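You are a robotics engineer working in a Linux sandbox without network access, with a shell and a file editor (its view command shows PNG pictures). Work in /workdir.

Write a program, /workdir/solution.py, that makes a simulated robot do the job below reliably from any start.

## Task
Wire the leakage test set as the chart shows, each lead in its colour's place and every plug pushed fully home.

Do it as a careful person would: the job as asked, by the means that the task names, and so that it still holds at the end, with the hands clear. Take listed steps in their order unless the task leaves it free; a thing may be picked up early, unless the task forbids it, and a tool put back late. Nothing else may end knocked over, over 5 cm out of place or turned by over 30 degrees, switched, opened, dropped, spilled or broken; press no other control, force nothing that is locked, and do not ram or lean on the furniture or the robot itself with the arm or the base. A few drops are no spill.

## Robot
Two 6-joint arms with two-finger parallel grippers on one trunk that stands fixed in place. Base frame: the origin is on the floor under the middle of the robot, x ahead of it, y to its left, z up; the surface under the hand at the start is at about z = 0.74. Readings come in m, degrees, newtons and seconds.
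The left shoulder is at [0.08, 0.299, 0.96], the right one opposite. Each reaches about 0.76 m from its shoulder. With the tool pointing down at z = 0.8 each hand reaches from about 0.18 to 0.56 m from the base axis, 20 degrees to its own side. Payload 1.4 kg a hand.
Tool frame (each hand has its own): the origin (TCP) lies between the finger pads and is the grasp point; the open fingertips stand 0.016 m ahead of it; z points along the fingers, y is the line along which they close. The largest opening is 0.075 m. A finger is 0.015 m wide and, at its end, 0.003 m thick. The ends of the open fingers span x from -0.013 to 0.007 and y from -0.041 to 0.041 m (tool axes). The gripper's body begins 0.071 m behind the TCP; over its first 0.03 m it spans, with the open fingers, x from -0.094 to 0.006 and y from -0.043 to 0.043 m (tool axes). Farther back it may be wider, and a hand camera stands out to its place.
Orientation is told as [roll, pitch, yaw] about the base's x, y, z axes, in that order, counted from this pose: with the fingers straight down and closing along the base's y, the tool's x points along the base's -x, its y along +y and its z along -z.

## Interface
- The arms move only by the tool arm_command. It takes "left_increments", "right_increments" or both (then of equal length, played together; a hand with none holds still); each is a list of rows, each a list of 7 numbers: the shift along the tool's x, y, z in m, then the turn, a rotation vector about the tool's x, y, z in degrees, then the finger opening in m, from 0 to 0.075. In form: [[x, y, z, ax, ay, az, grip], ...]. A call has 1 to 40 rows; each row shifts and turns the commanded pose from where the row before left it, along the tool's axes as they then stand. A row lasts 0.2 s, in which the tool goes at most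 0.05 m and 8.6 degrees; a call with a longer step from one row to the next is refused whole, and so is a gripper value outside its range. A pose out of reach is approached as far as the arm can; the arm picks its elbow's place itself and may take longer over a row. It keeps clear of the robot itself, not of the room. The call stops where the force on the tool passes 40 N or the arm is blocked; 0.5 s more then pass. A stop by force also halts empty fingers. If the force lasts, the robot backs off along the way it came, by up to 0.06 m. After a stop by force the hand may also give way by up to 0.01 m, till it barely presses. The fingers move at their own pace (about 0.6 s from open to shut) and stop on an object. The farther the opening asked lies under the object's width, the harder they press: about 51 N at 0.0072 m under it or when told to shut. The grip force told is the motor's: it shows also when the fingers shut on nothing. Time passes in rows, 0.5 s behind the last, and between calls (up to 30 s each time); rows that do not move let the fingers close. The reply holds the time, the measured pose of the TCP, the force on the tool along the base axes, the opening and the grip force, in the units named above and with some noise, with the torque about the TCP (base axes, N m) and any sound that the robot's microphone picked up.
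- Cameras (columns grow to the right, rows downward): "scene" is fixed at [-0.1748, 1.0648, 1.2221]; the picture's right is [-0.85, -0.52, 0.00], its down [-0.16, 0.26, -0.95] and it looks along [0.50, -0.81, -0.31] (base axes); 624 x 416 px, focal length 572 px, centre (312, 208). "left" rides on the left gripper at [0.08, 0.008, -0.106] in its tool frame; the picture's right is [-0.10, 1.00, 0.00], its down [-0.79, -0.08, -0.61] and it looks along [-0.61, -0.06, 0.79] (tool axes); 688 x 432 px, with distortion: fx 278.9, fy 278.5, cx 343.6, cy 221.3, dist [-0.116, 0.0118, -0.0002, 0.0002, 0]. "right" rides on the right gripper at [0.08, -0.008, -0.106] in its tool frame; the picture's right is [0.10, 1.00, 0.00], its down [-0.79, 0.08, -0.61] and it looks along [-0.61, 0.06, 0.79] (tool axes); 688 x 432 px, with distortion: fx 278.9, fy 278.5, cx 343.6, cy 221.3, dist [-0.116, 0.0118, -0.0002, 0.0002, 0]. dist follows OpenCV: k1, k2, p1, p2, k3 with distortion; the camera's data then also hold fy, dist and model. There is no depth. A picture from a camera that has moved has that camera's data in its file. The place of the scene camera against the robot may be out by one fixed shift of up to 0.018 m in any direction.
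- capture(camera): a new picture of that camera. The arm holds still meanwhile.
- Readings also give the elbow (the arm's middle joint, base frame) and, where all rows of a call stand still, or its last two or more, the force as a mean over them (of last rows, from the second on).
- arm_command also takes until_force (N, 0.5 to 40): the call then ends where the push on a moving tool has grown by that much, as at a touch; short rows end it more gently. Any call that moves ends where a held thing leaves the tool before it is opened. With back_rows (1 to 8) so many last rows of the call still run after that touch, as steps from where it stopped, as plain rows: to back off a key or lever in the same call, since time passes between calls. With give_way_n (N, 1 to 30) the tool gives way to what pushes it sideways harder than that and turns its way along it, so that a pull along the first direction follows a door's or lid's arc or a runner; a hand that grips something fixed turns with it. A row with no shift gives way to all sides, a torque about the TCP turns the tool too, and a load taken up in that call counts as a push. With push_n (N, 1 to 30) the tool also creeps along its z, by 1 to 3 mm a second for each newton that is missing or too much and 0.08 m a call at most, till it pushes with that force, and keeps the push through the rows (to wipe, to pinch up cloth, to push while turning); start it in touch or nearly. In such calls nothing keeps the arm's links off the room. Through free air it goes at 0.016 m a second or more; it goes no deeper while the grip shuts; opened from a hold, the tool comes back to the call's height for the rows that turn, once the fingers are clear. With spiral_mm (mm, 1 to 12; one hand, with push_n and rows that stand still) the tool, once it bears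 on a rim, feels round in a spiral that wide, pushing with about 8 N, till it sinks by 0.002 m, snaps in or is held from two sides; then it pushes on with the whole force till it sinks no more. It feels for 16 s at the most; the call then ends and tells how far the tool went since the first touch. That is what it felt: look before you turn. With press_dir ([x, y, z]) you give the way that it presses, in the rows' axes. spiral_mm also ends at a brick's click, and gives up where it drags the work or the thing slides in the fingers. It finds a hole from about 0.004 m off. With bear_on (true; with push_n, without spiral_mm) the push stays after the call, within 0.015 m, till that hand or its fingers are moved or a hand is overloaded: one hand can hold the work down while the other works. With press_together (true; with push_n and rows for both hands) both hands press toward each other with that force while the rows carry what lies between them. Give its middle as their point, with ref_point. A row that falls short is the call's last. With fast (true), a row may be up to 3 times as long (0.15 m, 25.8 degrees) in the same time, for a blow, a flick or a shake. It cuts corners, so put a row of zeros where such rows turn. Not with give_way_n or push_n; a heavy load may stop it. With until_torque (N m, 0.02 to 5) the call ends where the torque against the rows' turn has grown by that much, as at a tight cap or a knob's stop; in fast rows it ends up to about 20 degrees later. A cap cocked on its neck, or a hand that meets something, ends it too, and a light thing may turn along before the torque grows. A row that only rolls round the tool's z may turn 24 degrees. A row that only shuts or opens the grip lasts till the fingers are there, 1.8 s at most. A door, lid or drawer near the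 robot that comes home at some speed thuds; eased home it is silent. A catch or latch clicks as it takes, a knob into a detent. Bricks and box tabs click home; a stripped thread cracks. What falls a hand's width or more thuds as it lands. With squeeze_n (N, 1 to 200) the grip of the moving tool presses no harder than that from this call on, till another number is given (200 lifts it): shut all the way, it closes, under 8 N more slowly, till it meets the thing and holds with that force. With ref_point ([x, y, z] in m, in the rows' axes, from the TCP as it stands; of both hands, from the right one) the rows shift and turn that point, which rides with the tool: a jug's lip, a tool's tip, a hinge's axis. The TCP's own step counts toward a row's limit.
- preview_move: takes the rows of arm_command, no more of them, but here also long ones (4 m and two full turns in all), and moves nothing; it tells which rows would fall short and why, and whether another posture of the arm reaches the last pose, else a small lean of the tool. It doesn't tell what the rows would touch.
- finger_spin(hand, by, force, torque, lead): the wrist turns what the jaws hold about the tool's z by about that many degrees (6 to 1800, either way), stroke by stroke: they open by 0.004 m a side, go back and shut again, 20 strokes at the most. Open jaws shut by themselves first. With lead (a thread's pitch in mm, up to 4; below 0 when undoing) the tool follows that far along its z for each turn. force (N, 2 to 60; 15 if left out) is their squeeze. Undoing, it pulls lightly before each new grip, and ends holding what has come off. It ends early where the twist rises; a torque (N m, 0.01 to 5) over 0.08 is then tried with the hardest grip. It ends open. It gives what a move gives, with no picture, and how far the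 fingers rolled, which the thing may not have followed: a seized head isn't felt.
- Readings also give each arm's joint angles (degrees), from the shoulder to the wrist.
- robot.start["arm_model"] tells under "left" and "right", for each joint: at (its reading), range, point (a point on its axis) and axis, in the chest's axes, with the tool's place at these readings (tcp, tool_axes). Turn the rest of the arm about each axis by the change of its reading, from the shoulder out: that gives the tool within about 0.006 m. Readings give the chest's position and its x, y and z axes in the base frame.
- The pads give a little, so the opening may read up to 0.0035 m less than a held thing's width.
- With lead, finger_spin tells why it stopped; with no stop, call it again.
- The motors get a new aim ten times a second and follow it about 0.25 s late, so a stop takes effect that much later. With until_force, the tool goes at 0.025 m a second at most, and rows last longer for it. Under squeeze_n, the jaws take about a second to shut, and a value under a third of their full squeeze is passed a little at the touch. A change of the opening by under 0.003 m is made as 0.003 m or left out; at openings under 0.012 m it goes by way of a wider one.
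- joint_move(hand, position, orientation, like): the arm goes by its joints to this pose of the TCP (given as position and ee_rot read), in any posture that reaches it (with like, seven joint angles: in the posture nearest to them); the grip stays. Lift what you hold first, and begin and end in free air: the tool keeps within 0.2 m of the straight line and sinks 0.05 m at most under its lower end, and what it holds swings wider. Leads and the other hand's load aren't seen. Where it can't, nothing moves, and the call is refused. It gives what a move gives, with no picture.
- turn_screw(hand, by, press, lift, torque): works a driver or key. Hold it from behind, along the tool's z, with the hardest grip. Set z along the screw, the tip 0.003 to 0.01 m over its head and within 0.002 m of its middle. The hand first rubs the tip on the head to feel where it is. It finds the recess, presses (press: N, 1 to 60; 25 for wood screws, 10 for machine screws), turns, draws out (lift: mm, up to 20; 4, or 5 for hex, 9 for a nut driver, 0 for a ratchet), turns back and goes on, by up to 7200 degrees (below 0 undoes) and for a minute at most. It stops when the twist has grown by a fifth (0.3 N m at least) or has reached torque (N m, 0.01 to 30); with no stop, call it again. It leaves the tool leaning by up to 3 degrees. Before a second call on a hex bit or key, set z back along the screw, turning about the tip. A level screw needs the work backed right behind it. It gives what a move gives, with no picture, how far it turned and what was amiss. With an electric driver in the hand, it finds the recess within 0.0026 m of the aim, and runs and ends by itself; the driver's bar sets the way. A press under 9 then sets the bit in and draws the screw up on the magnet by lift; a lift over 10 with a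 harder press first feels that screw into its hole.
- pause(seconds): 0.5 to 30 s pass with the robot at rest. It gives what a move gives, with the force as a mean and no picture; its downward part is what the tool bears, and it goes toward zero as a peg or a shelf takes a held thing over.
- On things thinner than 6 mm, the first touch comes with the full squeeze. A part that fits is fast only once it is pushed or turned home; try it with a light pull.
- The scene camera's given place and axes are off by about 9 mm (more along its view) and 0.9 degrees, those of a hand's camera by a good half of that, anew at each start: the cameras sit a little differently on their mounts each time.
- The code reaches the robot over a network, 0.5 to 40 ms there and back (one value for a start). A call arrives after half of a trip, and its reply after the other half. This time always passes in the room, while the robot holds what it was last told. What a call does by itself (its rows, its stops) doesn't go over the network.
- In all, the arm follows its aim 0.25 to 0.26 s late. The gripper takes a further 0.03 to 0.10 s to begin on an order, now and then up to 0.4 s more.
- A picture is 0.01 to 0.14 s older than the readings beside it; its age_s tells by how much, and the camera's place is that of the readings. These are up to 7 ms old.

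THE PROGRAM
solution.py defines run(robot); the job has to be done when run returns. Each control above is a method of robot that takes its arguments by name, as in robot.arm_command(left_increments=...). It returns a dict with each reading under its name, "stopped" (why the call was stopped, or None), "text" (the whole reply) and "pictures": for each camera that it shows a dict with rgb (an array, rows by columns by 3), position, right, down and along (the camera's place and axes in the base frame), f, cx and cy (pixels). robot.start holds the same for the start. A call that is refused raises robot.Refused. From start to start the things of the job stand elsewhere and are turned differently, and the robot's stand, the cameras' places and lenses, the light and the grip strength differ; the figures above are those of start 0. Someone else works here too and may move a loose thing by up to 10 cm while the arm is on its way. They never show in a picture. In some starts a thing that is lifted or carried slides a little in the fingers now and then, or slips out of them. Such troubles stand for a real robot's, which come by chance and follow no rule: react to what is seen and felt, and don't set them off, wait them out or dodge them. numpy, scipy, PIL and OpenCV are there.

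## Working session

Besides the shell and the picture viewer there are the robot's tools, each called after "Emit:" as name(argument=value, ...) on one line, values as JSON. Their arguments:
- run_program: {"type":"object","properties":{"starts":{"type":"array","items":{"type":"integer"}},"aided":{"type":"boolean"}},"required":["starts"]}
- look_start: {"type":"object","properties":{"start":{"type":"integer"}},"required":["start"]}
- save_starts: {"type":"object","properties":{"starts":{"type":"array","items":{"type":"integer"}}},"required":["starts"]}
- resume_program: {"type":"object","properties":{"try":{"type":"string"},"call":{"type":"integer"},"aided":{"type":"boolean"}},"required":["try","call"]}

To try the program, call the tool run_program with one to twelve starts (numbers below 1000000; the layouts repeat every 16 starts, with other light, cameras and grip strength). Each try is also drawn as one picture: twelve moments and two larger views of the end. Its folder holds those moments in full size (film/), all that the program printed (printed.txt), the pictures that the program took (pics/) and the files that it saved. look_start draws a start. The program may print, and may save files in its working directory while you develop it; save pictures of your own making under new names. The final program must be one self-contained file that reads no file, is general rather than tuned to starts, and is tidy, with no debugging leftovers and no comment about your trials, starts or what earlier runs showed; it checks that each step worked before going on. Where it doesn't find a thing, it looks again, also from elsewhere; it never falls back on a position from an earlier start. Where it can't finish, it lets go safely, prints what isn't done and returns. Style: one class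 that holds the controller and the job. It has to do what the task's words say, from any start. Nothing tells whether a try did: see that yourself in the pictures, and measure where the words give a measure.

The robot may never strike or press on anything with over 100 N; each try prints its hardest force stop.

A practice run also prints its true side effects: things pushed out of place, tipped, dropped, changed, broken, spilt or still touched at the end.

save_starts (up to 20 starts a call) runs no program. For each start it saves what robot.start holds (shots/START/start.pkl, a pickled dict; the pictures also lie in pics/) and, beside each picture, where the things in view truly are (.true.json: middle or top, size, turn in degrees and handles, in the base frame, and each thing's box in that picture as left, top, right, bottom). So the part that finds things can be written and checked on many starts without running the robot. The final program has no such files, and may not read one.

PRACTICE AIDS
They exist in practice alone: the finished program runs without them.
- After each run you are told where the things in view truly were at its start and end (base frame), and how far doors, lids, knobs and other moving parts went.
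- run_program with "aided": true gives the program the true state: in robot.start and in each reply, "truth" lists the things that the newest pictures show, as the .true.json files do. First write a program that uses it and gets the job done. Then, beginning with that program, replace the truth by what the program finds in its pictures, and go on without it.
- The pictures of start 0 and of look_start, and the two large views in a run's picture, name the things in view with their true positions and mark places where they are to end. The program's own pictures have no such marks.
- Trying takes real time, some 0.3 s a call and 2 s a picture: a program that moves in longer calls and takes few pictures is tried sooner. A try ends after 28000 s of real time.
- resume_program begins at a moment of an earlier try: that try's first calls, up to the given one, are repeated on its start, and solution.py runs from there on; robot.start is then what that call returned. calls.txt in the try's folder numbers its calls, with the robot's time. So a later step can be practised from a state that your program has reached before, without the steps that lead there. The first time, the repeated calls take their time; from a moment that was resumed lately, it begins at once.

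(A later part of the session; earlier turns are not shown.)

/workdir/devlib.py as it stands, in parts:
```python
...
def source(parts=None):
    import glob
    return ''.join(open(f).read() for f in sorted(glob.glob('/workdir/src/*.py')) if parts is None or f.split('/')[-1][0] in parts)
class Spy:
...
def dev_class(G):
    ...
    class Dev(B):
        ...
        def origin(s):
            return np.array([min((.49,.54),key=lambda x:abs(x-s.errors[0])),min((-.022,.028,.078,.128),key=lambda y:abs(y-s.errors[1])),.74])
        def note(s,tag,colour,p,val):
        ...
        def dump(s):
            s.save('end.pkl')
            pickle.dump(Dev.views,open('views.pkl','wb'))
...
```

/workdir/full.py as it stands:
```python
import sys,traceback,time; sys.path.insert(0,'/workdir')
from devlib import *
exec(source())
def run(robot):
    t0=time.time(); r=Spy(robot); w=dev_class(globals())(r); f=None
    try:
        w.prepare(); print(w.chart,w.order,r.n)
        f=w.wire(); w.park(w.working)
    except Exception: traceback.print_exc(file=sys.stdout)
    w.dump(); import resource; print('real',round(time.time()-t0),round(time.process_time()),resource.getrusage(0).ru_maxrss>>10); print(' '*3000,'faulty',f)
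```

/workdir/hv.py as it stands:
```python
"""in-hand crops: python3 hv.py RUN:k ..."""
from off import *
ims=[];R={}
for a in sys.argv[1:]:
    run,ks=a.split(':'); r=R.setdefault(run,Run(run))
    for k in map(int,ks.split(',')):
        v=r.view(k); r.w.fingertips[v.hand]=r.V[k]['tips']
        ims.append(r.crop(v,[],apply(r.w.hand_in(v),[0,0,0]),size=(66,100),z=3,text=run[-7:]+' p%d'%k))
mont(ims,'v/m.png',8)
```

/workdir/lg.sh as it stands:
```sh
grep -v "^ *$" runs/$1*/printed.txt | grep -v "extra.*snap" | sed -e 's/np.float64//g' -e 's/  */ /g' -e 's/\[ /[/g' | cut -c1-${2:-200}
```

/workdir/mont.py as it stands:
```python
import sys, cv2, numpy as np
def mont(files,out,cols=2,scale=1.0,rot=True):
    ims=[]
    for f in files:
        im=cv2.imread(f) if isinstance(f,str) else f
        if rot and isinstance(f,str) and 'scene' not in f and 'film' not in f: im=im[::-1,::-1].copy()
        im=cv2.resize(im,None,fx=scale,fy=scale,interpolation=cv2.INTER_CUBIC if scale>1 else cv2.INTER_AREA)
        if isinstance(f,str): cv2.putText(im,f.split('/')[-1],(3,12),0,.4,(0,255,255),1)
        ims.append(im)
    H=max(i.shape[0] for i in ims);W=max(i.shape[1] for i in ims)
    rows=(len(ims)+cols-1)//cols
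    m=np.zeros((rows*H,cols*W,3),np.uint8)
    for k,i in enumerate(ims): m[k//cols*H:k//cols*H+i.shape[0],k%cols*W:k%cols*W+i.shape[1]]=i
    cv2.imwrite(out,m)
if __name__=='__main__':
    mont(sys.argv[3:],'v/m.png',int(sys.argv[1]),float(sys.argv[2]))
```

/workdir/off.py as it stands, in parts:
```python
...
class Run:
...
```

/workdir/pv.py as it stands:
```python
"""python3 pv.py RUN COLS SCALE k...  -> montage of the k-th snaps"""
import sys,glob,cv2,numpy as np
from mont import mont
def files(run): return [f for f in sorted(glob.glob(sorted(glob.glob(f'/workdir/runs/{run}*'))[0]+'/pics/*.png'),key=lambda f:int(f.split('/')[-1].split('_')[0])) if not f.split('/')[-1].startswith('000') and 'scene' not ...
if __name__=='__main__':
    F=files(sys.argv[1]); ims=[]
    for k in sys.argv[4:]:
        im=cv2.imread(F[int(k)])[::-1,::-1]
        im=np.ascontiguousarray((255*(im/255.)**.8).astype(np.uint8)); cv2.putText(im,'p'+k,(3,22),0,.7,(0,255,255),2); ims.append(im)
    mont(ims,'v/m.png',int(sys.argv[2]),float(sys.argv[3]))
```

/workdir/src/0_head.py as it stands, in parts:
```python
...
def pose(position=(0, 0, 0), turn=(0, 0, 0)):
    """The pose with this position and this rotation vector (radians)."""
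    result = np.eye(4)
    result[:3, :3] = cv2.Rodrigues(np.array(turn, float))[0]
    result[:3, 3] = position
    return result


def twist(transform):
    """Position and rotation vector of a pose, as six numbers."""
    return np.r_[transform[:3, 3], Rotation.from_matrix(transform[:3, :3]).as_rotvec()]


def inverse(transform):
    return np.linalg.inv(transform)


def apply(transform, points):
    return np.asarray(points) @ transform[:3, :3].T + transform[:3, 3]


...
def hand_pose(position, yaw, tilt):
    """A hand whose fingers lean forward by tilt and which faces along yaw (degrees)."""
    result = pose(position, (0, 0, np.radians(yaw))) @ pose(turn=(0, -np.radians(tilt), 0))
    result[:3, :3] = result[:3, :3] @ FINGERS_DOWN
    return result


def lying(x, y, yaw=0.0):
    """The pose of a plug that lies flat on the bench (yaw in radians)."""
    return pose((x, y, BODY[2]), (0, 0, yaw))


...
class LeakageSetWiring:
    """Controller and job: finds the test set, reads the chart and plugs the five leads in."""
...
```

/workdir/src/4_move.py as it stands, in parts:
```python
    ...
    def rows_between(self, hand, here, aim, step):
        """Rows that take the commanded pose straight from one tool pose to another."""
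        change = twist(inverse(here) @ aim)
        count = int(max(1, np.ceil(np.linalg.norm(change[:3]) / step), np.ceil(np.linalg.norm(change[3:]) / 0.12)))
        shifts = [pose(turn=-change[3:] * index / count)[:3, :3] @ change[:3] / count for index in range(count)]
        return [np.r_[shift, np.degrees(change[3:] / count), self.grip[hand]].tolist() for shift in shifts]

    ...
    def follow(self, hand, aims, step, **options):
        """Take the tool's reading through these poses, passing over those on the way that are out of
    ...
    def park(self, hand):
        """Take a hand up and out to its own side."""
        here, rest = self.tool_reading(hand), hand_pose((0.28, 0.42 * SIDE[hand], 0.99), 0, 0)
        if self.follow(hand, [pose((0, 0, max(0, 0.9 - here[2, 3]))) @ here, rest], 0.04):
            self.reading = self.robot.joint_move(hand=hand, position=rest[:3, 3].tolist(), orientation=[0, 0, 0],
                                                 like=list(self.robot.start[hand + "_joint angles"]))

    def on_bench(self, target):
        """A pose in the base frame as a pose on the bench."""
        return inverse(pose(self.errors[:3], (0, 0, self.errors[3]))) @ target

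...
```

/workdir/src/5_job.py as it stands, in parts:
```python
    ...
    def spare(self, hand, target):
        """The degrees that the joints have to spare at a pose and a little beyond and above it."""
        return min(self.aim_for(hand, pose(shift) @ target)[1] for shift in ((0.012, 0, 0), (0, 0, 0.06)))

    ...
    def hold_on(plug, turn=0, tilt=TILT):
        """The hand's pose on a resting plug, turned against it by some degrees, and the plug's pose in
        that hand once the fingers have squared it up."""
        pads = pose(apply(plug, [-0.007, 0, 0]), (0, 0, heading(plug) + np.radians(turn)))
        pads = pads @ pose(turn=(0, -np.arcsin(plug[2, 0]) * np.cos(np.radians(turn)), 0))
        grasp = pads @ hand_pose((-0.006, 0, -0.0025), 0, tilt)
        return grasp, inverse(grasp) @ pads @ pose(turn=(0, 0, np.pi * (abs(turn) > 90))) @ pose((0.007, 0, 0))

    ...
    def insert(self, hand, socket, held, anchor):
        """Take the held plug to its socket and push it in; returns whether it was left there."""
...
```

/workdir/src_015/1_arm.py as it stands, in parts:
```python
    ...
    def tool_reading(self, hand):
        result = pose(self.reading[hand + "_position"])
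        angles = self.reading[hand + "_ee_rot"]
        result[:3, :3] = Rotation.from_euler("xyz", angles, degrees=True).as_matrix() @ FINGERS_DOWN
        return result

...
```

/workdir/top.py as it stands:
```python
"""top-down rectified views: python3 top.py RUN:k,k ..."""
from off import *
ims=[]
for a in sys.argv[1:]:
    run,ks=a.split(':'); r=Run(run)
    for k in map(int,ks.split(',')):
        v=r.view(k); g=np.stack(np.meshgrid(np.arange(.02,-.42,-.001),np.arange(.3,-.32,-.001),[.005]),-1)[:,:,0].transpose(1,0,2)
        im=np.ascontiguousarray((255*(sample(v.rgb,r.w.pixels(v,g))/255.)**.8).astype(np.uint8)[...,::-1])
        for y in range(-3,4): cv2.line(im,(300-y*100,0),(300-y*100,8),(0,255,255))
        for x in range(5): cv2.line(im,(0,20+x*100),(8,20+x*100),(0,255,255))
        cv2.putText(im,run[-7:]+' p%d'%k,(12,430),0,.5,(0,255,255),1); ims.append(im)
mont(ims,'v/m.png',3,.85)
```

```bash
cd /workdir; python3 sm.py 018 | cut -c1-330 | grep -v "^\['black"
```

```text
== 018_start10
blue None l t0/28 VIA n62 p27 h-10 q1.00 laid[-70. 240. 7.]
blue None l t0/28 VIA n80 p32 h-10 q1.00 laid[-120. 210. 7.]
green None l t0/28 VIA n99 p37 h-7 q1.00 laid[-110. 0. 7.]
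black 4 l t0/28 n118 p42 h1 q0.80 |0 1 0 F18/8 d21.3
black 0 l t0/28 n155 p52 h39 q0.78 |1 1 -1 F18/8 d17.9
red 1 l t0/28 n195 p61 h12 q1.00 |1 0 -1 F18/8 d18.4
red 2 r t0/28 n231 p70 h-51 q1.00 |0 0 -0 F18/8 d21.1
green 7 r t0/28 n278 p81 h-8 q1.00 |1 -0 -0 F12/5 d2.4 NOSNAP |1 1 -0 F16/7 d19.0
green 6 r t0/28 n335 p96 h47 q1.00 |-0 0 0 F18/10 d19.1
yellow 3 r t0/28 n377 p105 h-11 q1.00 |-0 0 0 F18/8 d19.7
yellow 8 r t0/28 n410 p114 h-66 q1.00 tilt87 |1 0 -0 F16/7 d18.1
blue 5 l t0/28 n447 p123 h4 q1.00 |1 0 -1 F12/5 d4.6 NOSNAP |-1 0 0 F18/8 d19.4
blue 9 l t0/14 VIA n509 p139 h41 q0.89 ERR[-4.0, -2.5, 3.2] tilt83 SHORT521 SHORT522 SHORT523 laid[-230. -130. 7.]
blue 9 l t0/28 VIA SHORT536 n540 p147 h-108 q0.79 ERR[-4.6, -4.9, 2.4] tilt100 SHORT550 SHORT551 SHORT552 SHORT553 SHORT554 laid[-240. -130. 7.]
blue 9 r t0/28 n565 p153 h-2 q0.00
blue 9 r t0/28 SHORT580 SHORT581 SHORT583 SHORT584
Put off: the right hand does not get to a blue plug
blue 9 r t0/28 SHORT609 SHORT610 SHORT612 SHORT613
Put off: the right hand does not get to a blue plug OUT4:0.63/-0.2
blue 9 r t0/28 SHORT638 SHORT639 SHORT641 SHORT642
Put off: the right hand does not get to a blue plug OUT4:0.64/-0.8
real 1575 90 262
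faulty [9]
== 018_start16
blue None l t0/28 VIA n54 p24 h18 q1.00 laid[-180. 200. 7.]
green None l t0/28 VIA n72 p29 h3 q0.99 laid[-140. 20. 7.]
black 0 l t0/28 n89 p34 h-5 q0.87 |2 0 -0 F18/10 d18.9
black 4 l t0/28 n125 p43 h-65 q0.88 |1 1 -0 F18/10 d20.3
red 1 l t0/28 n161 p52 h-35 q1.00 |1 0 -1 F18/9 d18.1
red 2 l t0/28 n196 p61 h-74 q1.00 ERR[-2.6, -1.8, 2.2] |-1 1 1 F16/7 d16.9
green 7 l t0/28 n229 p70 h-14 q1.00 |1 0 -0 F16/7 d20.0
green 6 l t0/28 n262 p79 h-4 q0.70 SL0.6/0.16 |-4 1 1 F16/7 d15.3
yellow 3 l t0/28 n297 p88 h-9 q0.95 |1 1 -1 F18/10 d18.7
yellow 8 l t0/28 n337 p97 h-78 q0.93 ERR[-4.2, -3.0, 1.9] |-0 0 0 F18/8 d19.5
blue 5 l t180/28 VIA n382 p108 h-169 q0.00 ERR[-15.5, -2.9, 0.0]
blue 5 l t0/28 n390 p112 h11 q1.00 |0 0 -0 F18/9 d18.9
blue 9 l t0/28 n436 p124 h60 q0.85 ERR[0.2, 4.4, -4.7] tilt63 SL-8.9/-0.68 laid[-140. 240. 7.]
blue 9 l t0/28 n457 p130 h44 q0.39 ERR[-5.0, -2.8, 8.3] tilt71 STOP468(ool passed its limit at 40 N) SHORT468 SHORT469 SHORT470 SHORT471 laid[-210. 240. 7.]
blue 9 l t0/28 n481 p136 h35 q0.53 |-1 1 1 F12/5 d1.4 NOSNAP |-1 1 0 F12/5 d1.5 NOSNAP |-1 1 1 F19/14 d29.4 OUT9:0.13/-0.6 OUT9:0.34/2.6 SHORT583 SHORT584 OUT9:0.00/12.0 OUT9:0.16/-6.4
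Put off: a blue plug lies out of reach OUT4:0.64/0.5 SHORT607 SHORT608 SHORT629 SHORT630
Put off: a blue plug lies out of reach OUT4:0.57/0.2 SHORT651 SHORT652 SHORT673 SHORT674 SHORT675
Put off: a blue plug lies out of reach OUT4:0.62/0.1
real 1723 101 233
faulty [9]
== 018_start31
blue None l t0/28 VIA n58 p25 h18 q0.95 ERR[13.6, 6.0, 2.2] laid[-210. 70. 7.] FALSE:green p28 q1.00 FALSE:green p28 q1.00
green None l t0/28 VIA n78 p30 h6 q1.00 ERR[0.2, 50.7, 0.0] laid[-130. 220. 7.] FALSE:green p33 q1.00 FALSE:green p33 q0.98
green None l t0/28 VIA n98 p35 h2 q1.00 ERR[0.6, 50.0, 0.0] SHORT110 laid[-210. 70. 7.] FALSE:black p38 q0.60 FALSE:black p38 q0.51
black 4 r t0/28 n120 p40 h65 q0.67 ERR[0.1, 49.9, 2.5] GAP0 FALSE:black p42 q0.51
black 4 l t0/28 VIA n148 p46 h-2 q0.59 ERR[0.8, 50.4, 0.2] STOP153(nged by as much as was asked) laid[-100. 30. 7.] SHORT168 SHORT169 SHORT171 SHORT172 SHORT173 FALSE:black p50 q0.84 FALSE:black p50 q0.74
black 4 r t0/28 n179 p52 h-39 q0.82 ERR[0.3, 50.5, 0.2] |1 51 -0 F16/7 d18.9
black 0 l t0/28 n213 p61 h54 q0.66 ERR[0.0, 51.3, 0.8] tilt86 |-1 50 0 F18/11 d16.8 FALSE:red p68 q1.00 FALSE:red p68 q0.99
red 1 l t0/28 n253 p70 h-21 q1.00 ERR[0.9, 50.7, 0.3] |0 51 -0 F18/10 d19.2 FALSE:red p77 q1.00
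red 2 l t0/28 n290 p79 h-72 q0.29 ERR[-2.6, 43.0, 0.4] SL-2.9/-0.66 laid[-140. -80. 7.] SHORT306 FALSE:red p83 q0.99
red 2 r t0/28 n315 p85 h-5 q1.00 ERR[-0.1, 50.1, 1.1] SL-2.4/-0.20 SL-2.4/-0.57 SL-2.2/-0.62 |-21 -10 -1 F18/10 d19.0 FALSE:green p92 q1.00 FALSE:green p92 q0.96
green 6 r t0/28 n356 p94 h23 q1.00 ERR[-1.1, 50.5, 1.7] |-2 50 0 F16/7 d16.4 FALSE:green p101 q1.00
green 7 r t0/28 n392 p103 h44 q1.00 ERR[-0.8, 49.1, 2.4] |-20 -6 -0 F18/8 d16.7 FALSE:yellow p110 q1.00 FALSE:yellow p110 q1.00
yellow 3 r t0/28 n426 p112 h-10 q1.00 ERR[0.9, 50.0, 0.3] |1 50 0 F18/8 d19.7 FALSE:yellow p119 q1.00
yellow 8 r t0/28 n461 p121 h-70 q1.00 ERR[-0.4, 50.6, 0.5] |1 51 0 F16/7 d17.5 FALSE:blue p128 q0.94 FALSE:blue p128 q0.92
blue 5 r t0/28 n499 p130 h11 q1.00 ERR[-0.2, 50.1, 1.7] |-1 50 1 F16/7 d17.6 FALSE:blue p137 q0.96
blue 9 r t0/28 n538 p139 h91 q1.00 ERR[0.8, 51.1, 2.5] |-2 50 1 F18/8 d16.1 OUT4:0.68/-1.2
real 1606 75 257
faulty []
== 018_start34
blue None l t0/28 VIA n56 p25 h31 q1.00 SHORT64 SHORT65 SHORT67 SHORT68 laid[-210. 40. 7.] SHORT69
green None l t0/28 VIA n77 p30 h-17 q1.00 laid[-120. 10. 7.]
black 0 l t0/28 n99 p35 h-28 q0.79 |0 1 -0 F18/10 d18.0
black 4 l t0/28 n137 p44 h-20 q0.81 |0 0 -0 F18/10 d18.5
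red 1 l t0/28 n180 p54 h-4 q1.00 |-0 1 -1 F18/8 d17.0
red 2 l t0/28 n218 p64 h-68 q0.81 ERR[-3.2, -0.2, -0.0] |-2 1 -0 F14/6 d16.2
green 7 l t0/28 n254 p74 h-17 q1.00 |-0 1 1 F18/8 d19.7
green 6 r t0/28 n296 p84 h53 q1.00 |1 0 -1 F16/7 d20.4
yellow 3 l t0/28 n336 p93 h22 q1.00 |-1 1 0 F16/7 d16.8
yellow 8 r t0/28 n376 p102 h-46 q1.00 |1 -0 -0 F12/5 d3.5 NOSNAP |1 0 -0 F12/5 d2.8 NOSNAP |1 1 -0 F12/5 d2.5 NOSNAP |1 -0 -0 F16/7 d20.3
blue 5 l t0/28 n453 p120 h-4 q0.92 |-1 1 1 F16/7 d17.0
blue 9 l t0/28 VIA n499 p131 h56 q0.97 ERR[1.6, 6.3, -2.0] tilt78 laid[-110. -210. 7.]
blue 9 r t0/28 n523 p137 h-42 q0.92 SL2.3/-0.05 |1 0 -4 F12/5 d1.3 NOSNAP |-0 0 -3 F12/5 d1.1 NOSNAP SL2.1/-0.04 |0 0 -3 F12/5 d1.1 NOSNAP SL1.1/0.17 |0 0 -2 F18/11 d18.3 OUT4:0.70/-0.9
real 1579 72 262
faulty []
== 018_start4
blue None l t0/28 VIA n62 p27 h31 q1.00 laid[-120. 210. 7.]
green None l t0/28 VIA n81 p32 h-23 q1.00 laid[-140. 20. 7.]
black 0 l t0/28 n99 p37 h20 q0.87 |1 0 -0 F18/10 d19.9
black 4 l t0/28 n137 p47 h-26 q0.83 |1 1 -1 F18/8 d19.7
red 1 l t0/28 n182 p57 h-19 q1.00 |1 1 -0 F16/7 d18.5
red 2 l t0/28 n217 p66 h-58 q1.00 |0 1 -0 F16/7 d18.6
green 7 l t0/28 n252 p75 h-53 q1.00 |-2 1 1 F18/11 d19.3
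green 6 r t0/28 n300 p85 h46 q1.00 |1 0 -0 F16/7 d20.1
yellow 3 r t0/28 n336 p94 h-30 q1.00 |0 0 -0 F16/7 d20.7
yellow 8 r t0/28 n374 p104 h-67 q1.00 |1 0 -1 F18/8 d18.4
blue 5 l t0/28 n414 p113 h12 q0.41 SL3.6/-0.23 SHORT425 SHORT426 SHORT427 laid[-220. 80. 7.] FALSE:blue p117 q0.63
blue 5 l t0/28 SHORT434 SHORT435 n438 p119 h-128 q0.68 ERR[0.7, -3.2, 4.3] tilt103 HID0.00/0.26/1.00 SL-2.4/-0.44 SL-2.7/-0.49 |0 1 -1 F18/8 d19.4
blue 9 l t0/28 VIA n478 p130 h65 q0.84 tilt75 SL-2.4/-0.67 SHORT491 laid[-130. -180. 7.]
blue 9 r t0/28 n513 p136 h-28 q0.70 tilt96 |0 0 0 F18/8 d18.5 SHORT552
real 1502 71 264
faulty []
== 018_start9
blue None l t0/28 VIA n58 p25 h-3 q0.99 laid[-120. 210. 7.]
green None l t0/28 VIA n77 p30 h24 q0.92 laid[-110. 0. 7.]
black 4 l t0/28 n95 p35 h-20 q0.90 |0 1 -0 F18/10 d19.0
black 0 l t0/28 n136 p45 h54 q0.74 |0 1 0 F18/8 d17.2
red 1 l t0/28 n174 p54 h3 q1.00 |0 1 0 F18/9 d17.7
red 2 l t0/28 n211 p63 h-62 q0.99 |0 2 -0 F18/8 d18.3
green 7 r t0/28 n249 p72 h21 q1.00 |1 0 -0 F18/8 d18.5 SHORT280 SHORT281
green 6 r t0/28 n286 p81 h49 q1.00 |-2 -0 -1 F18/8 d16.2
yellow 3 l t-15/28 n324 p90 h0 q1.00 |0 1 -0 F12/5 d2.3 NOSNAP |0 1 0 F19/13 d19.1
yellow 8 r t0/28 n388 p103 h-66 q0.98 ERR[-3.6, 4.6, 4.5] |-5 0 3 F16/7 d13.4
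blue 5 l t0/28 n425 p112 h3 q0.99 |-0 1 -1 F18/8 d18.8
blue 9 l t0/28 VIA n463 p123 h42 q1.00 SL-3.4/-1.01 laid[-120. 230. 7.]
blue 9 l t0/28 VIA n490 p131 h25 q0.99 laid[-170. -170. 7.]
blue 9 r t15/28 n514 p137 h-71 q0.82 ERR[-4.5, 3.5, 5.3] tilt84 |-5 0 3 F18/11 d14.0 OUT4:0.69/-0.2
real 1447 72 262
faulty []
```

```bash
cd /workdir; export OMP_NUM_THREADS=1; grep -h "\[short\]" runs/018*/printed.txt | sed -e 's/.*\[short\] [0-9]* //' -e 's/row [0-9]*//g' -e 's/short by.*//' | cut -c1-100| sort | uniq -c | sort -rn | head -20; grep "\[short\]" runs/018_start10/printed.txt | head -20;  python3 - <<'EOF'
from off import *
r=Run('018_start10'); w=r.w; print(np.array(w.arm['left']['range']).tolist())
print('bench',w.errors[:3])
for tilt,yaw in ((28,0),(28,-30),(28,30),(14,0)):
  print('tilt',tilt,'yaw',yaw,'y:',np.arange(.35,-.21,-.05).round(2))
  for x in (.36,.33,.30,.28,.26,.24):
    row=[]
    for y in np.arange(.35,-.21,-.05):
        p=w.on_bench(pose((x,y,.747))); row.append(w.spare('left',w.hold_on(lying(p[0,3],p[1,3],np.radians(yaw)),0,tilt)[0]))
    print('  ',x,np.round(row).astype(int))
EOF
```

```text
     29  can:  (: the arm would meet the robot's body; 
     15  (: joint 4 at its end (1 is at the shoulder); 
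      6 an:  (: the arm would meet the robot's body; 
      4  (: the arm can't take that pose from this posture; 
      2 (: the arm can't take that pose from this posture; 
      1   (: joint 4 at its end (1 is at the shoulder); 
   [short] 521  can: row 8 (row 8: the arm would meet the robot's body; short by 0.011 m and 0.0 degrees)
   [short] 522  can: row 1 (row 1: the arm would meet the robot's body; short by 0.012 m and 0.0 degrees)
   [short] 523  can: row 1 (row 1: the arm would meet the robot's body; short by 0.006 m and 0.0 degrees)
   [short] 536 an: row 17 (row 17: the arm would meet the robot's body; short by 0.005 m and 3.0 degrees)
   [short] 550 an: row 32 (row 32: the arm would meet the robot's body; short by 0.012 m and 0.0 degrees)
   [short] 551  can: row 1 (row 1: the arm would meet the robot's body; short by 0.017 m and 1.0 degrees)
   [short] 552  can: row 4 (row 4: the arm would meet the robot's body; short by 0.006 m and 0.0 degrees)
   [short] 553  can: row 1 (row 1: the arm would meet the robot's body; short by 0.015 m and 0.0 degrees)
   [short] 554  can: row 1 (row 1: the arm would meet the robot's body; short by 0.011 m and 0.0 degrees)
   [short] 580  can: row 7 (row 7: the arm would meet the robot's body; short by 0.006 m and 1.0 degrees)
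   [short] 581  can: row 1 (row 1: the arm would meet the robot's body; short by 0.026 m and 3.0 degrees)
   [short] 583  can: row 1 (row 1: the arm would meet the robot's body; short by 0.025 m and 2.0 degrees)
   [short] 584  can: row 1 (row 1: the arm would meet the robot's body; short by 0.027 m and 2.0 degrees)
   [short] 609  can: row 7 (row 7: the arm would meet the robot's body; short by 0.005 m and 1.0 degrees)
   [short] 610  can: row 1 (row 1: the arm would meet the robot's body; short by 0.026 m and 2.0 degrees)
   [short] 612  can: row 1 (row 1: the arm would meet the robot's body; short by 0.026 m and 2.0 degrees)
   [short] 613  can: row 1 (row 1: the arm would meet the robot's body; short by 0.027 m and 2.0 degrees)
   [short] 638  can: row 8 (row 8: the arm would meet the robot's body; short by 0.027 m and 3.0 degrees)
   [short] 639  can: row 1 (row 1: the arm would meet the robot's body; short by 0.024 m and 2.0 degrees)
   [short] 641  can: row 1 (row 1: the arm would meet the robot's body; short by 0.029 m and 2.0 degrees)
[[-148.0, 173.0], [-88.0, 118.0], [0.0, 0.0], [2.0, 175.0], [-88.0, 88.0], [2.0, 178.0], [-118.0, 118.0]]
bench [ 0.4899 -0.0169  0.7384]
tilt 28 yaw 0 y: [ 0.35  0.3   0.25  0.2   0.15  0.1   0.05  0.   -0.05 -0.1  -0.15 -0.2 ]
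   0.36 [ 30  28  30  33  39  47  56  64  57  48  37 -90]
   0.33 [ 23  21  23  27  33  41  51  62  58  49  39 -90]
   0.3 [16 14 16 20 27 36 46 58 56 50 40 23]
   0.28 [12 10 12 16 24 33 43 55 53 50 40 25]
   0.26 [ 8  6  7 13 20 30 41 53 50 47 40 26]
   0.24 [ 4  1  3  9 18 27 39 50 47 44 40 26]
tilt 28 yaw -30 y: [ 0.35  0.3   0.25  0.2   0.15  0.1   0.05  0.   -0.05 -0.1  -0.15 -0.2 ]
   0.36 [35 32 31 33 37 43 51 61 70 64 55 43]
   0.33 [29 25 24 26 30 37 45 55 66 65 57 46]
   0.3 [22 18 17 19 24 31 40 50 62 66 59 49]
   0.28 [18 14 13 15 20 27 37 47 59 67 59 50]
   0.26 [14  9  8 11 16 24 34 44 56 67 60 50]
   0.24 [11  5  4  7 13 21 31 42 54 67 60 51]
tilt 28 yaw 30 y: [ 0.35  0.3   0.25  0.2   0.15  0.1   0.05  0.   -0.05 -0.1  -0.15 -0.2 ]
   0.36 [ 31  32  35  40  47  45  39  34  29  23 -90 -90]
   0.33 [ 24  24  28  34  42  41  35  30  26  22 -90 -90]
   0.3 [ 17  18  21  28  36  37  30  26  22  18   9 -90]
   0.28 [ 12  13  17  24  33  33  27  23  19  16  11 -90]
   0.26 [  8   9  13  21  30  30  24  19  16  13  11 -90]
   0.24 [  3   4  10  18  27  26  20  16  13  11   9 -90]
tilt 14 yaw 0 y: [ 0.35  0.3   0.25  0.2   0.15  0.1   0.05  0.   -0.05 -0.1  -0.15 -0.2 ]
   0.36 [ 46  44  45  48  54  58  54  49  42  33  11 -90]
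   0.33 [ 38  37  38  41  47  54  56  51  44  36  23 -90]
   0.3 [ 31  29  31  34  40  48  57  52  46  38  27 -90]
   0.28 [ 26  25  26  30  36  44  54  53  47  40  29 -90]
   0.26 [ 22  20  21  26  32  40  50  54  48  41  31 -90]
   0.24 [17 16 17 21 28 37 47 54 48 41 32 14]
```

```bash
cd /workdir; export OMP_NUM_THREADS=1; python3 top.py 018_start16:106,122,128,134 018_start10:121,135,145 018_start4:111,128 018_start34:118,129 018_start9:121
```

```text
(no output)
```

View /workdir/v/m.png

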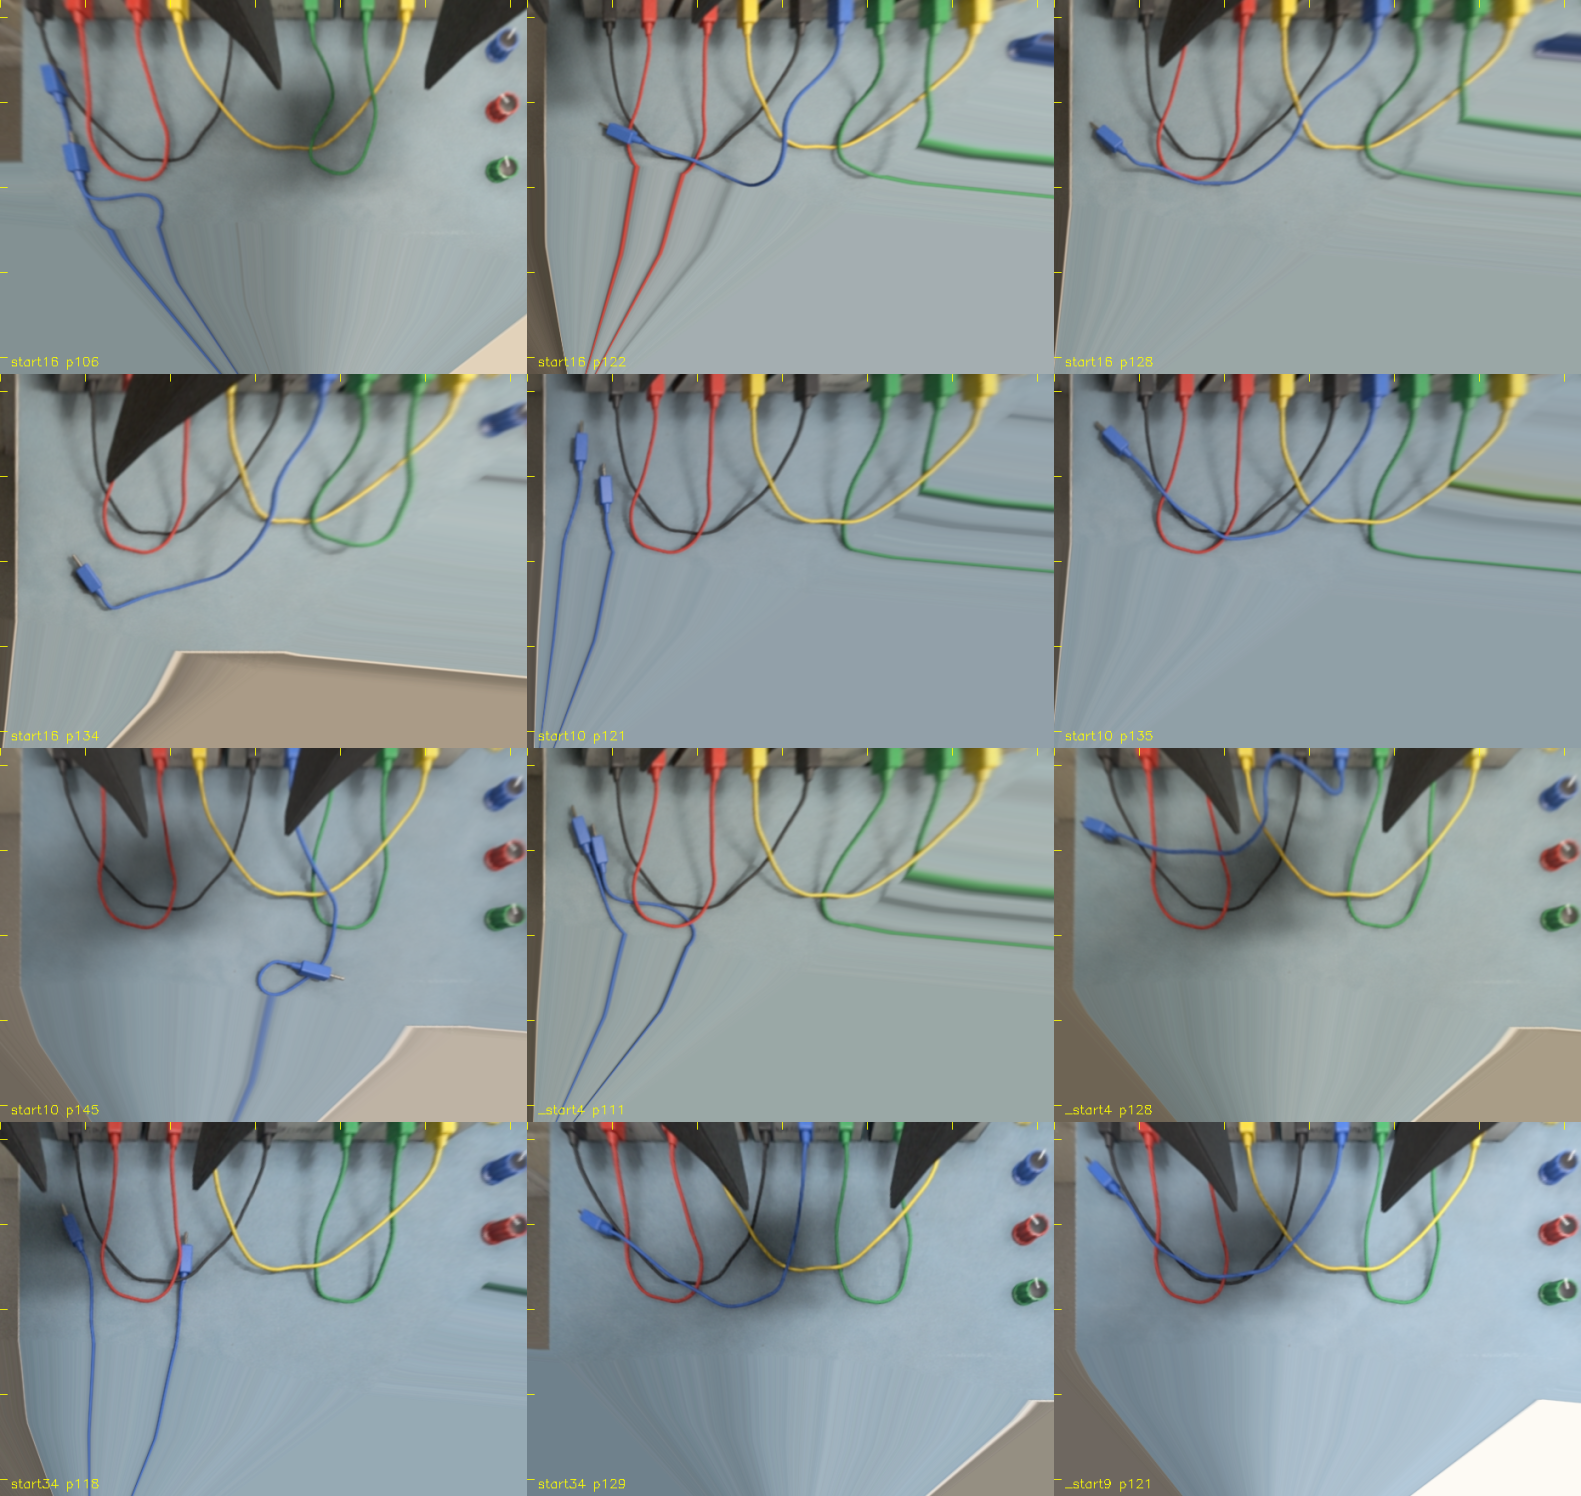

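```bash
cd /workdir; export OMP_NUM_THREADS=1; cat > solution.py <<'EOF'
import sys,re; sys.path.insert(0,'/workdir')
from devlib import *
exec(source())
def run(robot):
    w=LeakageSetWiring(robot); w.park('right'); w.follow('left',[hand_pose((.33,.1,.9),0,20)],.04); out=[]
    for z in (.745,.83):
      for tilt in (28,0):
        for yaw in (0,-35,35,-70,70,-120,120):
          for y in (.3,.2,.1,0,-.1,-.2):
            a=hand_pose((.34,y,z),yaw,tilt); b=hand_pose((.14,y,z),yaw,tilt); here=w.tool_reading('left')
            t=twist(inverse(here)@a); rows=[np.r_[t[:3],np.degrees(t[3:]),.03].tolist()]+w.rows_between('left',a,b,.0101)
            r=robot.preview_move(left_increments=rows); out.append((z,tilt,yaw,y,r['text']))
    pickle.dump(out,open('pre.pkl','wb')); print(out[0][4][:600]); print(' '*3000)
EOF
bash lg.sh 018_start34 200 | grep -A32 "^blue 9 right" | cut -c1-130; python3 hv.py 018_start34:137,138,139,140,141,143 018_start16:125,126,137,138,139,140
```

```text
blue 9 right 0 28 True
 flat blue n523 p137 [-119.7 -211.2 7. ] h-40 p-0.1 q0.494 gap23.5 err [3.8 -0.6 -2. ] 2 tilt 90
 hover blue n523 p137 [-122.9 -209.7 10.1] h-42 p0.1 q0.921 gap23.5 err [0.4 0.6 1.1] 0 tilt 90
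 way [0.02 0.04 0.04 0.04 0.06 0.05 0.04 0.13 0.05 0.13 0.06 0.08 0.04 0.06 0.05]
 shut blue n530 p138 [-123.9 -210.9 10.1] h-42 p0.1 q0.008 gap13.1 err [0.5 0.5 -1.9] 10 tilt 95
 lifted blue n532 p139 [-131.3 -203.2 49.3] h-42 p-0.1 q0.000 gap13.0 err [1. 1.1 -1.7] 8 tilt 95
 slide 2.3 -0.05
 hidden 0.00 0.01 0.97
 slide 1.6 -0.15
 near blue n534 p140 [-49.5 -205.3 42.3] h-0 p0.0 q0.000 gap13.0 err [0. 0.7 -2.7] 10 tilt 95
 slide -0.2 0.02
 near blue n542 p141 [-36.8 -205.9 39.4] h0 p0.0 q0.000 gap13.0 err [0.7 0.1 -3.6] 8 tilt 95
 press 0/0/0:0.3(-2,-1,0) 4/0/0:0.6(-3,1,1) 7/0/0:0.8(-10,0,0) 10/0/0:1.0(-10,0,1) 12/0/0:1.3(-12,0,2) False
 slide 1.8 0.02
 near blue n550 p142 [-51.5 -207.2 38. ] h-0 p-0.1 q0.000 gap13.0 err [0. 0.7 -2. ] 8 tilt 95
 slide 0.1 0.02
 near blue n558 p143 [-37.2 -204.8 39.2] h0 p0.0 q0.000 gap13.0 err [0.3 0.3 -2.8] 6 tilt 95
 slide -0.4 0.08
 near blue n561 p144 [-36.7 -204.3 39.8] h-0 p-0.0 q0.000 gap13.0 err [-0.2 0.7 -3.2] 4 tilt 95
 slide 0.1 0.06
 near blue n568 p145 [-37.7 -206. 39.8] h0 p-0.2 q0.000 gap13.0 err [-0.2 0.1 -3.2] 8 tilt 95
 press 0/0/0:0.6(0,0,0) 4/0/0:1.0(-5,1,-1) 7/0/0:1.0(-6,1,-1) 10/0/0:1.0(-10,0,-2) 12/0/0:1.1(-10,2,-0) False
 slide 2.1 -0.04
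 near blue n576 p146 [-52.8 -208.2 42.2] h0 p-0.1 q0.000 gap12.9 err [0.7 0.8 -0.8] 5 tilt 95
 slide -0.2 0.03
 near blue n581 p147 [-37.4 -204.7 39.5] h-0 p-0.1 q0.000 gap12.9 err [0.1 0.2 -3.5] 6 tilt 95
 slide -0.9 -0.06
 near blue n585 p148 [-37.9 -205.5 41. ] h0 p-0.0 q0.000 gap12.9 err [0.6 0.5 -4. ] 5 tilt 95
 slide -0.7 0.06
 near blue n588 p149 [-38.6 -204.9 41.4] h0 p-0.4 q0.000 gap12.9 err [-0.1 0.1 -3.6] 2 tilt 94
 slide 0.1 -0.03
 near blue n590 p150 [-38. -205.8 41.9] h-0 p-0.0 q0.000 gap12.9 err [0.5 0.2 -3.1] 4 tilt 95
 press 0/0/0:0.6(-3,-1,2) 4/0/0:0.8(-4,-1,-2) 7/0/0:0.9(-9,-0,-1) 10/0/0:0.8(-12,-1,-1) 12/0/0:1.1(-14,-1,-1) False
```

View /workdir/v/m.png

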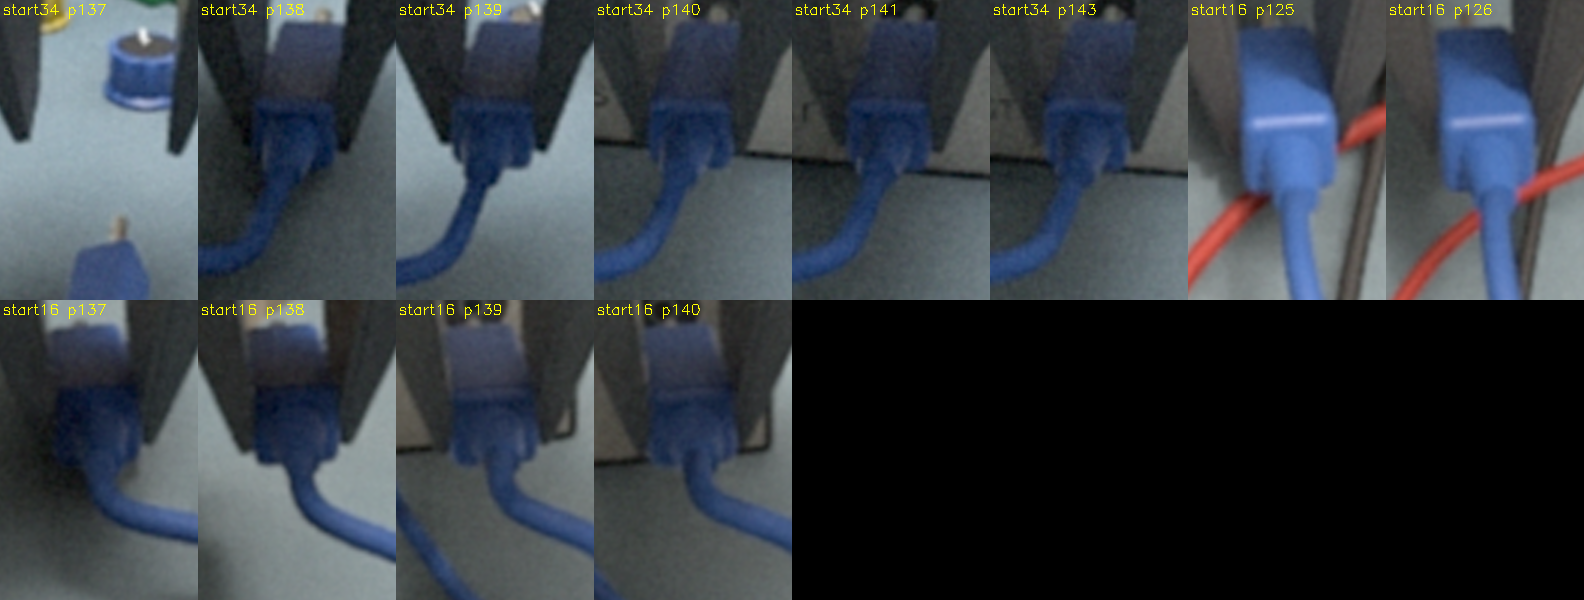

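Emit:
run_program(starts=[1], aided=true)

```text
start 1: the program ran to its end; ended at 10 s after 170 calls; force stops 0; side effects: none; picture: runs/019_start1/film.png
truly, at the start (base frame, m): blue test lead middle [0.349, 0.356, 0.743]; blue banana plug middle [0.469, 0.356, 0.747], turned -102.0 degrees; blue banana plug middle [0.46, 0.311, 0.747], turned -102.0 degrees; black test lead middle [0.353, 0.21, 0.743]; black banana plug middle [0.466, 0.249, 0.747], turned -82.0 degrees; black banana plug middle [0.473, 0.204, 0.747], turned -82.0 degrees; green test lead middle [0.375, 0.12, 0.743]; green banana plug middle [0.491, 0.15, 0.747], turned -86.0 degrees; green banana plug middle [0.494, 0.104, 0.747], turned -86.0 degrees; red test lead middle [0.297, 0.001, 0.745]; red banana plug middle [0.398, 0.066, 0.747], turned -66.0 degrees; red banana plug middle [0.416, 0.022, 0.747], turned -72.0 degrees; yellow test lead middle [0.332, 0.001, 0.743]; yellow banana plug middle [0.444, -0.042, 0.747], turned -122.0 degrees; yellow banana plug middle [0.42, -0.081, 0.747], turned -121.0 degrees; dial panel middle [0.38, -0.388, 0.768], turned -90.0 degrees
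truly, at the end (base frame, m): blue test lead middle [0.349, 0.356, 0.743]; blue banana plug middle [0.469, 0.356, 0.747], turned -102.0 degrees; blue banana plug middle [0.46, 0.311, 0.747], turned -102.0 degrees; black test lead middle [0.353, 0.21, 0.743]; black banana plug middle [0.466, 0.249, 0.747], turned -82.0 degrees; black banana plug middle [0.473, 0.204, 0.747], turned -82.0 degrees; green test lead middle [0.375, 0.12, 0.743]; green banana plug middle [0.491, 0.15, 0.747], turned -86.0 degrees; green banana plug middle [0.494, 0.104, 0.747], turned -86.0 degrees; red test lead middle [0.297, 0.001, 0.745]; red banana plug middle [0.398, 0.066, 0.747], turned -66.0 degrees; red banana plug middle [0.416, 0.022, 0.747], turned -72.0 degrees; yellow test lead middle [0.332, 0.001, 0.743]; yellow banana plug middle [0.444, -0.042, 0.747], turned -122.0 degrees; yellow banana plug middle [0.42, -0.081, 0.747], turned -121.0 degrees; dial panel middle [0.38, -0.388, 0.768], turned -90.0 degrees
```

```bash
cd /workdir; export OMP_NUM_THREADS=1; cp full.py solution.py; sed -i 's/(.49,.54),key/(.49,.54),key/; s/(-.022,.028,.078,.128)/(-.072,-.022,.028,.078,.128,.178)/' devlib.py off.py; python3 - <<'EOF'
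import pickle,re,numpy as np
O=pickle.load(open('runs/019_start1/pre.pkl','rb')); print(O[3][4][:500])
for i in range(0,len(O),6):
    row=[]
    for z,tilt,yaw,y,t in O[i:i+6]:
        m=re.search(r'row (\d+): ([^;]*);',t)
        row.append('%.2f%s'%(.34-.01*(int(m.group(1))-1),'B' if 'body' in m.group(2) else 'j' if 'joint' in m.group(2) else '?') if m else ' ok  ')
    print(z,tilt,yaw,row)
EOF
python3 mkih2.py ihH.pkl 018
cat > t18.py <<'EOF'
from off import *
D,drops,pitches=pickle.load(open('ihG.pkl','rb')); D=D+pickle.load(open('ihH.pkl','rb'))[0]; pd=np.degrees(pitches); i0=np.abs(pd).argmin()
def tip(d,est):
    t=apply(d['true'],[PIN_TIP,0,0]); e=apply(est,[PIN_TIP,0,0]); sl=(t-d['eye'])[2]/(t-d['eye'])[0]
    return ((e-t)[2]-sl*(e-t)[0])*1e3
D=[d for d in D if abs(np.degrees(twist(d['true'])[4]))<=3 and abs(d['true'][0,3])<.005]
G={'shut':[d for d in D if d['at'][2]<.03],'lift':[d for d in D if d['at'][2]>.03 and d['at'][0]<-.056],'stand':[d for d in D if d['at'][2]>.03 and -.056<d['at'][0]<-.044],'near':[d for d in D if d['at'][2]>.03 and d['at'][0]>-.044]}
for W in ((1,1,0,.5,0,0),(1,1,.5,.5,0,0),(1,1,1,.5,0,0),(1,1,0,.5,.3,.3)):
  print(W,end=' ')
  for g,N in G.items():
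    E=np.array([tip(d,pose((0,0,drops[(d['F'][i0].astype(np.float32)@np.float32(W)).argmax()]))) for d in N]); m=np.median(E)
    print('%s %d: %.2f sd %.2f out %d |'%(g,len(N),m,1.48*np.median(np.abs(E-m)),(np.abs(E-m)>2).sum()),end=' ')
  print()
EOF
python3 t18.py
```

```text
left hand would fall short: row 5, 6, 7, 8, 9, 10, 11, 12, 13, 14, 15, 16, 17, 18, 19, 20, 21 (row 5: the arm would meet the robot's body; short by 0.01 m and 0.0 degrees; no clear posture reaches the last pose from here)
0.745 28 0 ['0.30B', '0.30B', '0.30B', '0.30B', '0.30B', '0.34?']
0.745 28 -35 ['0.28B', '0.28B', '0.28B', '0.27B', '0.27B', '0.27B']
0.745 28 35 ['0.29B', '0.29B', '0.29B', '0.29B', '0.28B', '0.34?']
0.745 28 -70 ['0.23B', '0.23B', '0.22B', '0.22B', '0.22B', '0.22B']
0.745 28 70 ['0.23B', '0.23B', '0.30j', '0.34j', '0.34j', '0.34j']
0.745 28 -120 ['0.34j', '0.24B', '0.24B', '0.24B', '0.24B', '0.32j']
0.745 28 120 ['0.34j', '0.34j', '0.34j', '0.34j', '0.34j', '0.34j']
0.745 0 0 ['0.25B', '0.25B', '0.25B', '0.25B', '0.25B', '0.34?']
0.745 0 -35 ['0.23B', '0.23B', '0.23B', '0.23B', '0.23B', '0.34?']
0.745 0 35 ['0.24B', '0.24B', '0.24B', '0.24B', '0.24B', '0.34?']
0.745 0 -70 ['0.22B', '0.22B', '0.22B', '0.22B', '0.22B', '0.34?']
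0.745 0 70 ['0.22B', '0.21B', '0.21B', '0.27j', '0.34j', '0.34j']
0.745 0 -120 ['0.26B', '0.26B', '0.25B', '0.25B', '0.25B', '0.34?']
0.745 0 120 ['0.26B', '0.34j', '0.34j', '0.34j', '0.34j', '0.34j']
0.83 28 0 ['0.24B', '0.22B', '0.18B', '0.18B', '0.18B', '0.34?']
0.83 28 -35 ['0.20B', '0.21B', '0.20B', '0.20B', '0.20B', '0.20B']
0.83 28 35 ['0.21B', '0.20B', '0.20B', '0.20B', '0.20B', '0.34j']
0.83 28 -70 ['0.21B', '0.21B', '0.21B', '0.21B', '0.21B', '0.21B']
0.83 28 70 ['0.21B', '0.21B', '0.30j', '0.34j', '0.34j', '0.34j']
0.83 28 -120 ['0.34j', '0.21B', '0.21B', '0.21B', '0.21B', '0.34?']
0.83 28 120 ['0.34j', '0.34j', '0.34j', '0.34j', '0.34j', '0.34j']
0.83 0 0 ['0.22B', '0.16B', '0.16B', '0.16B', '0.16B', '0.34j']
0.83 0 -35 ['0.19B', '0.19B', '0.19B', '0.19B', '0.34j', '0.34j']
0.83 0 35 ['0.19B', '0.19B', '0.19B', '0.19B', '0.19B', '0.34j']
0.83 0 -70 ['0.21B', '0.21B', '0.21B', '0.21B', '0.34j', '0.34j']
0.83 0 70 ['0.21B', '0.21B', '0.21B', '0.27j', '0.34j', '0.34j']
0.83 0 -120 ['0.22B', '0.22B', '0.22B', '0.22B', '0.22B', '0.34j']
0.83 0 120 ['0.22B', '0.34j', '0.34j', '0.34j', '0.34j', '0.34j']
333
(1, 1, 0, 0.5, 0, 0) shut 196: 0.57 sd 0.66 out 9 | lift 176: 0.68 sd 0.88 out 7 | stand 166: 0.23 sd 0.51 out 0 | near 248: 0.31 sd 0.62 out 0 | 
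(1, 1, 0.5, 0.5, 0, 0) shut 196: 0.64 sd 0.74 out 10 | lift 176: 0.78 sd 0.86 out 6 | stand 166: 0.22 sd 0.60 out 0 | near 248: 0.34 sd 0.59 out 1 | 
(1, 1, 1, 0.5, 0, 0) shut 196: 0.67 sd 0.88 out 9 | lift 176: 0.78 sd 0.94 out 6 | stand 166: 0.27 sd 0.67 out 1 | near 248: 0.42 sd 0.63 out 3 | 
(1, 1, 0, 0.5, 0.3, 0.3) shut 196: 0.51 sd 0.68 out 13 | lift 176: 0.60 sd 0.78 out 9 | stand 166: 0.11 sd 0.56 out 2 | near 248: 0.14 sd 0.61 out 2 | 
```

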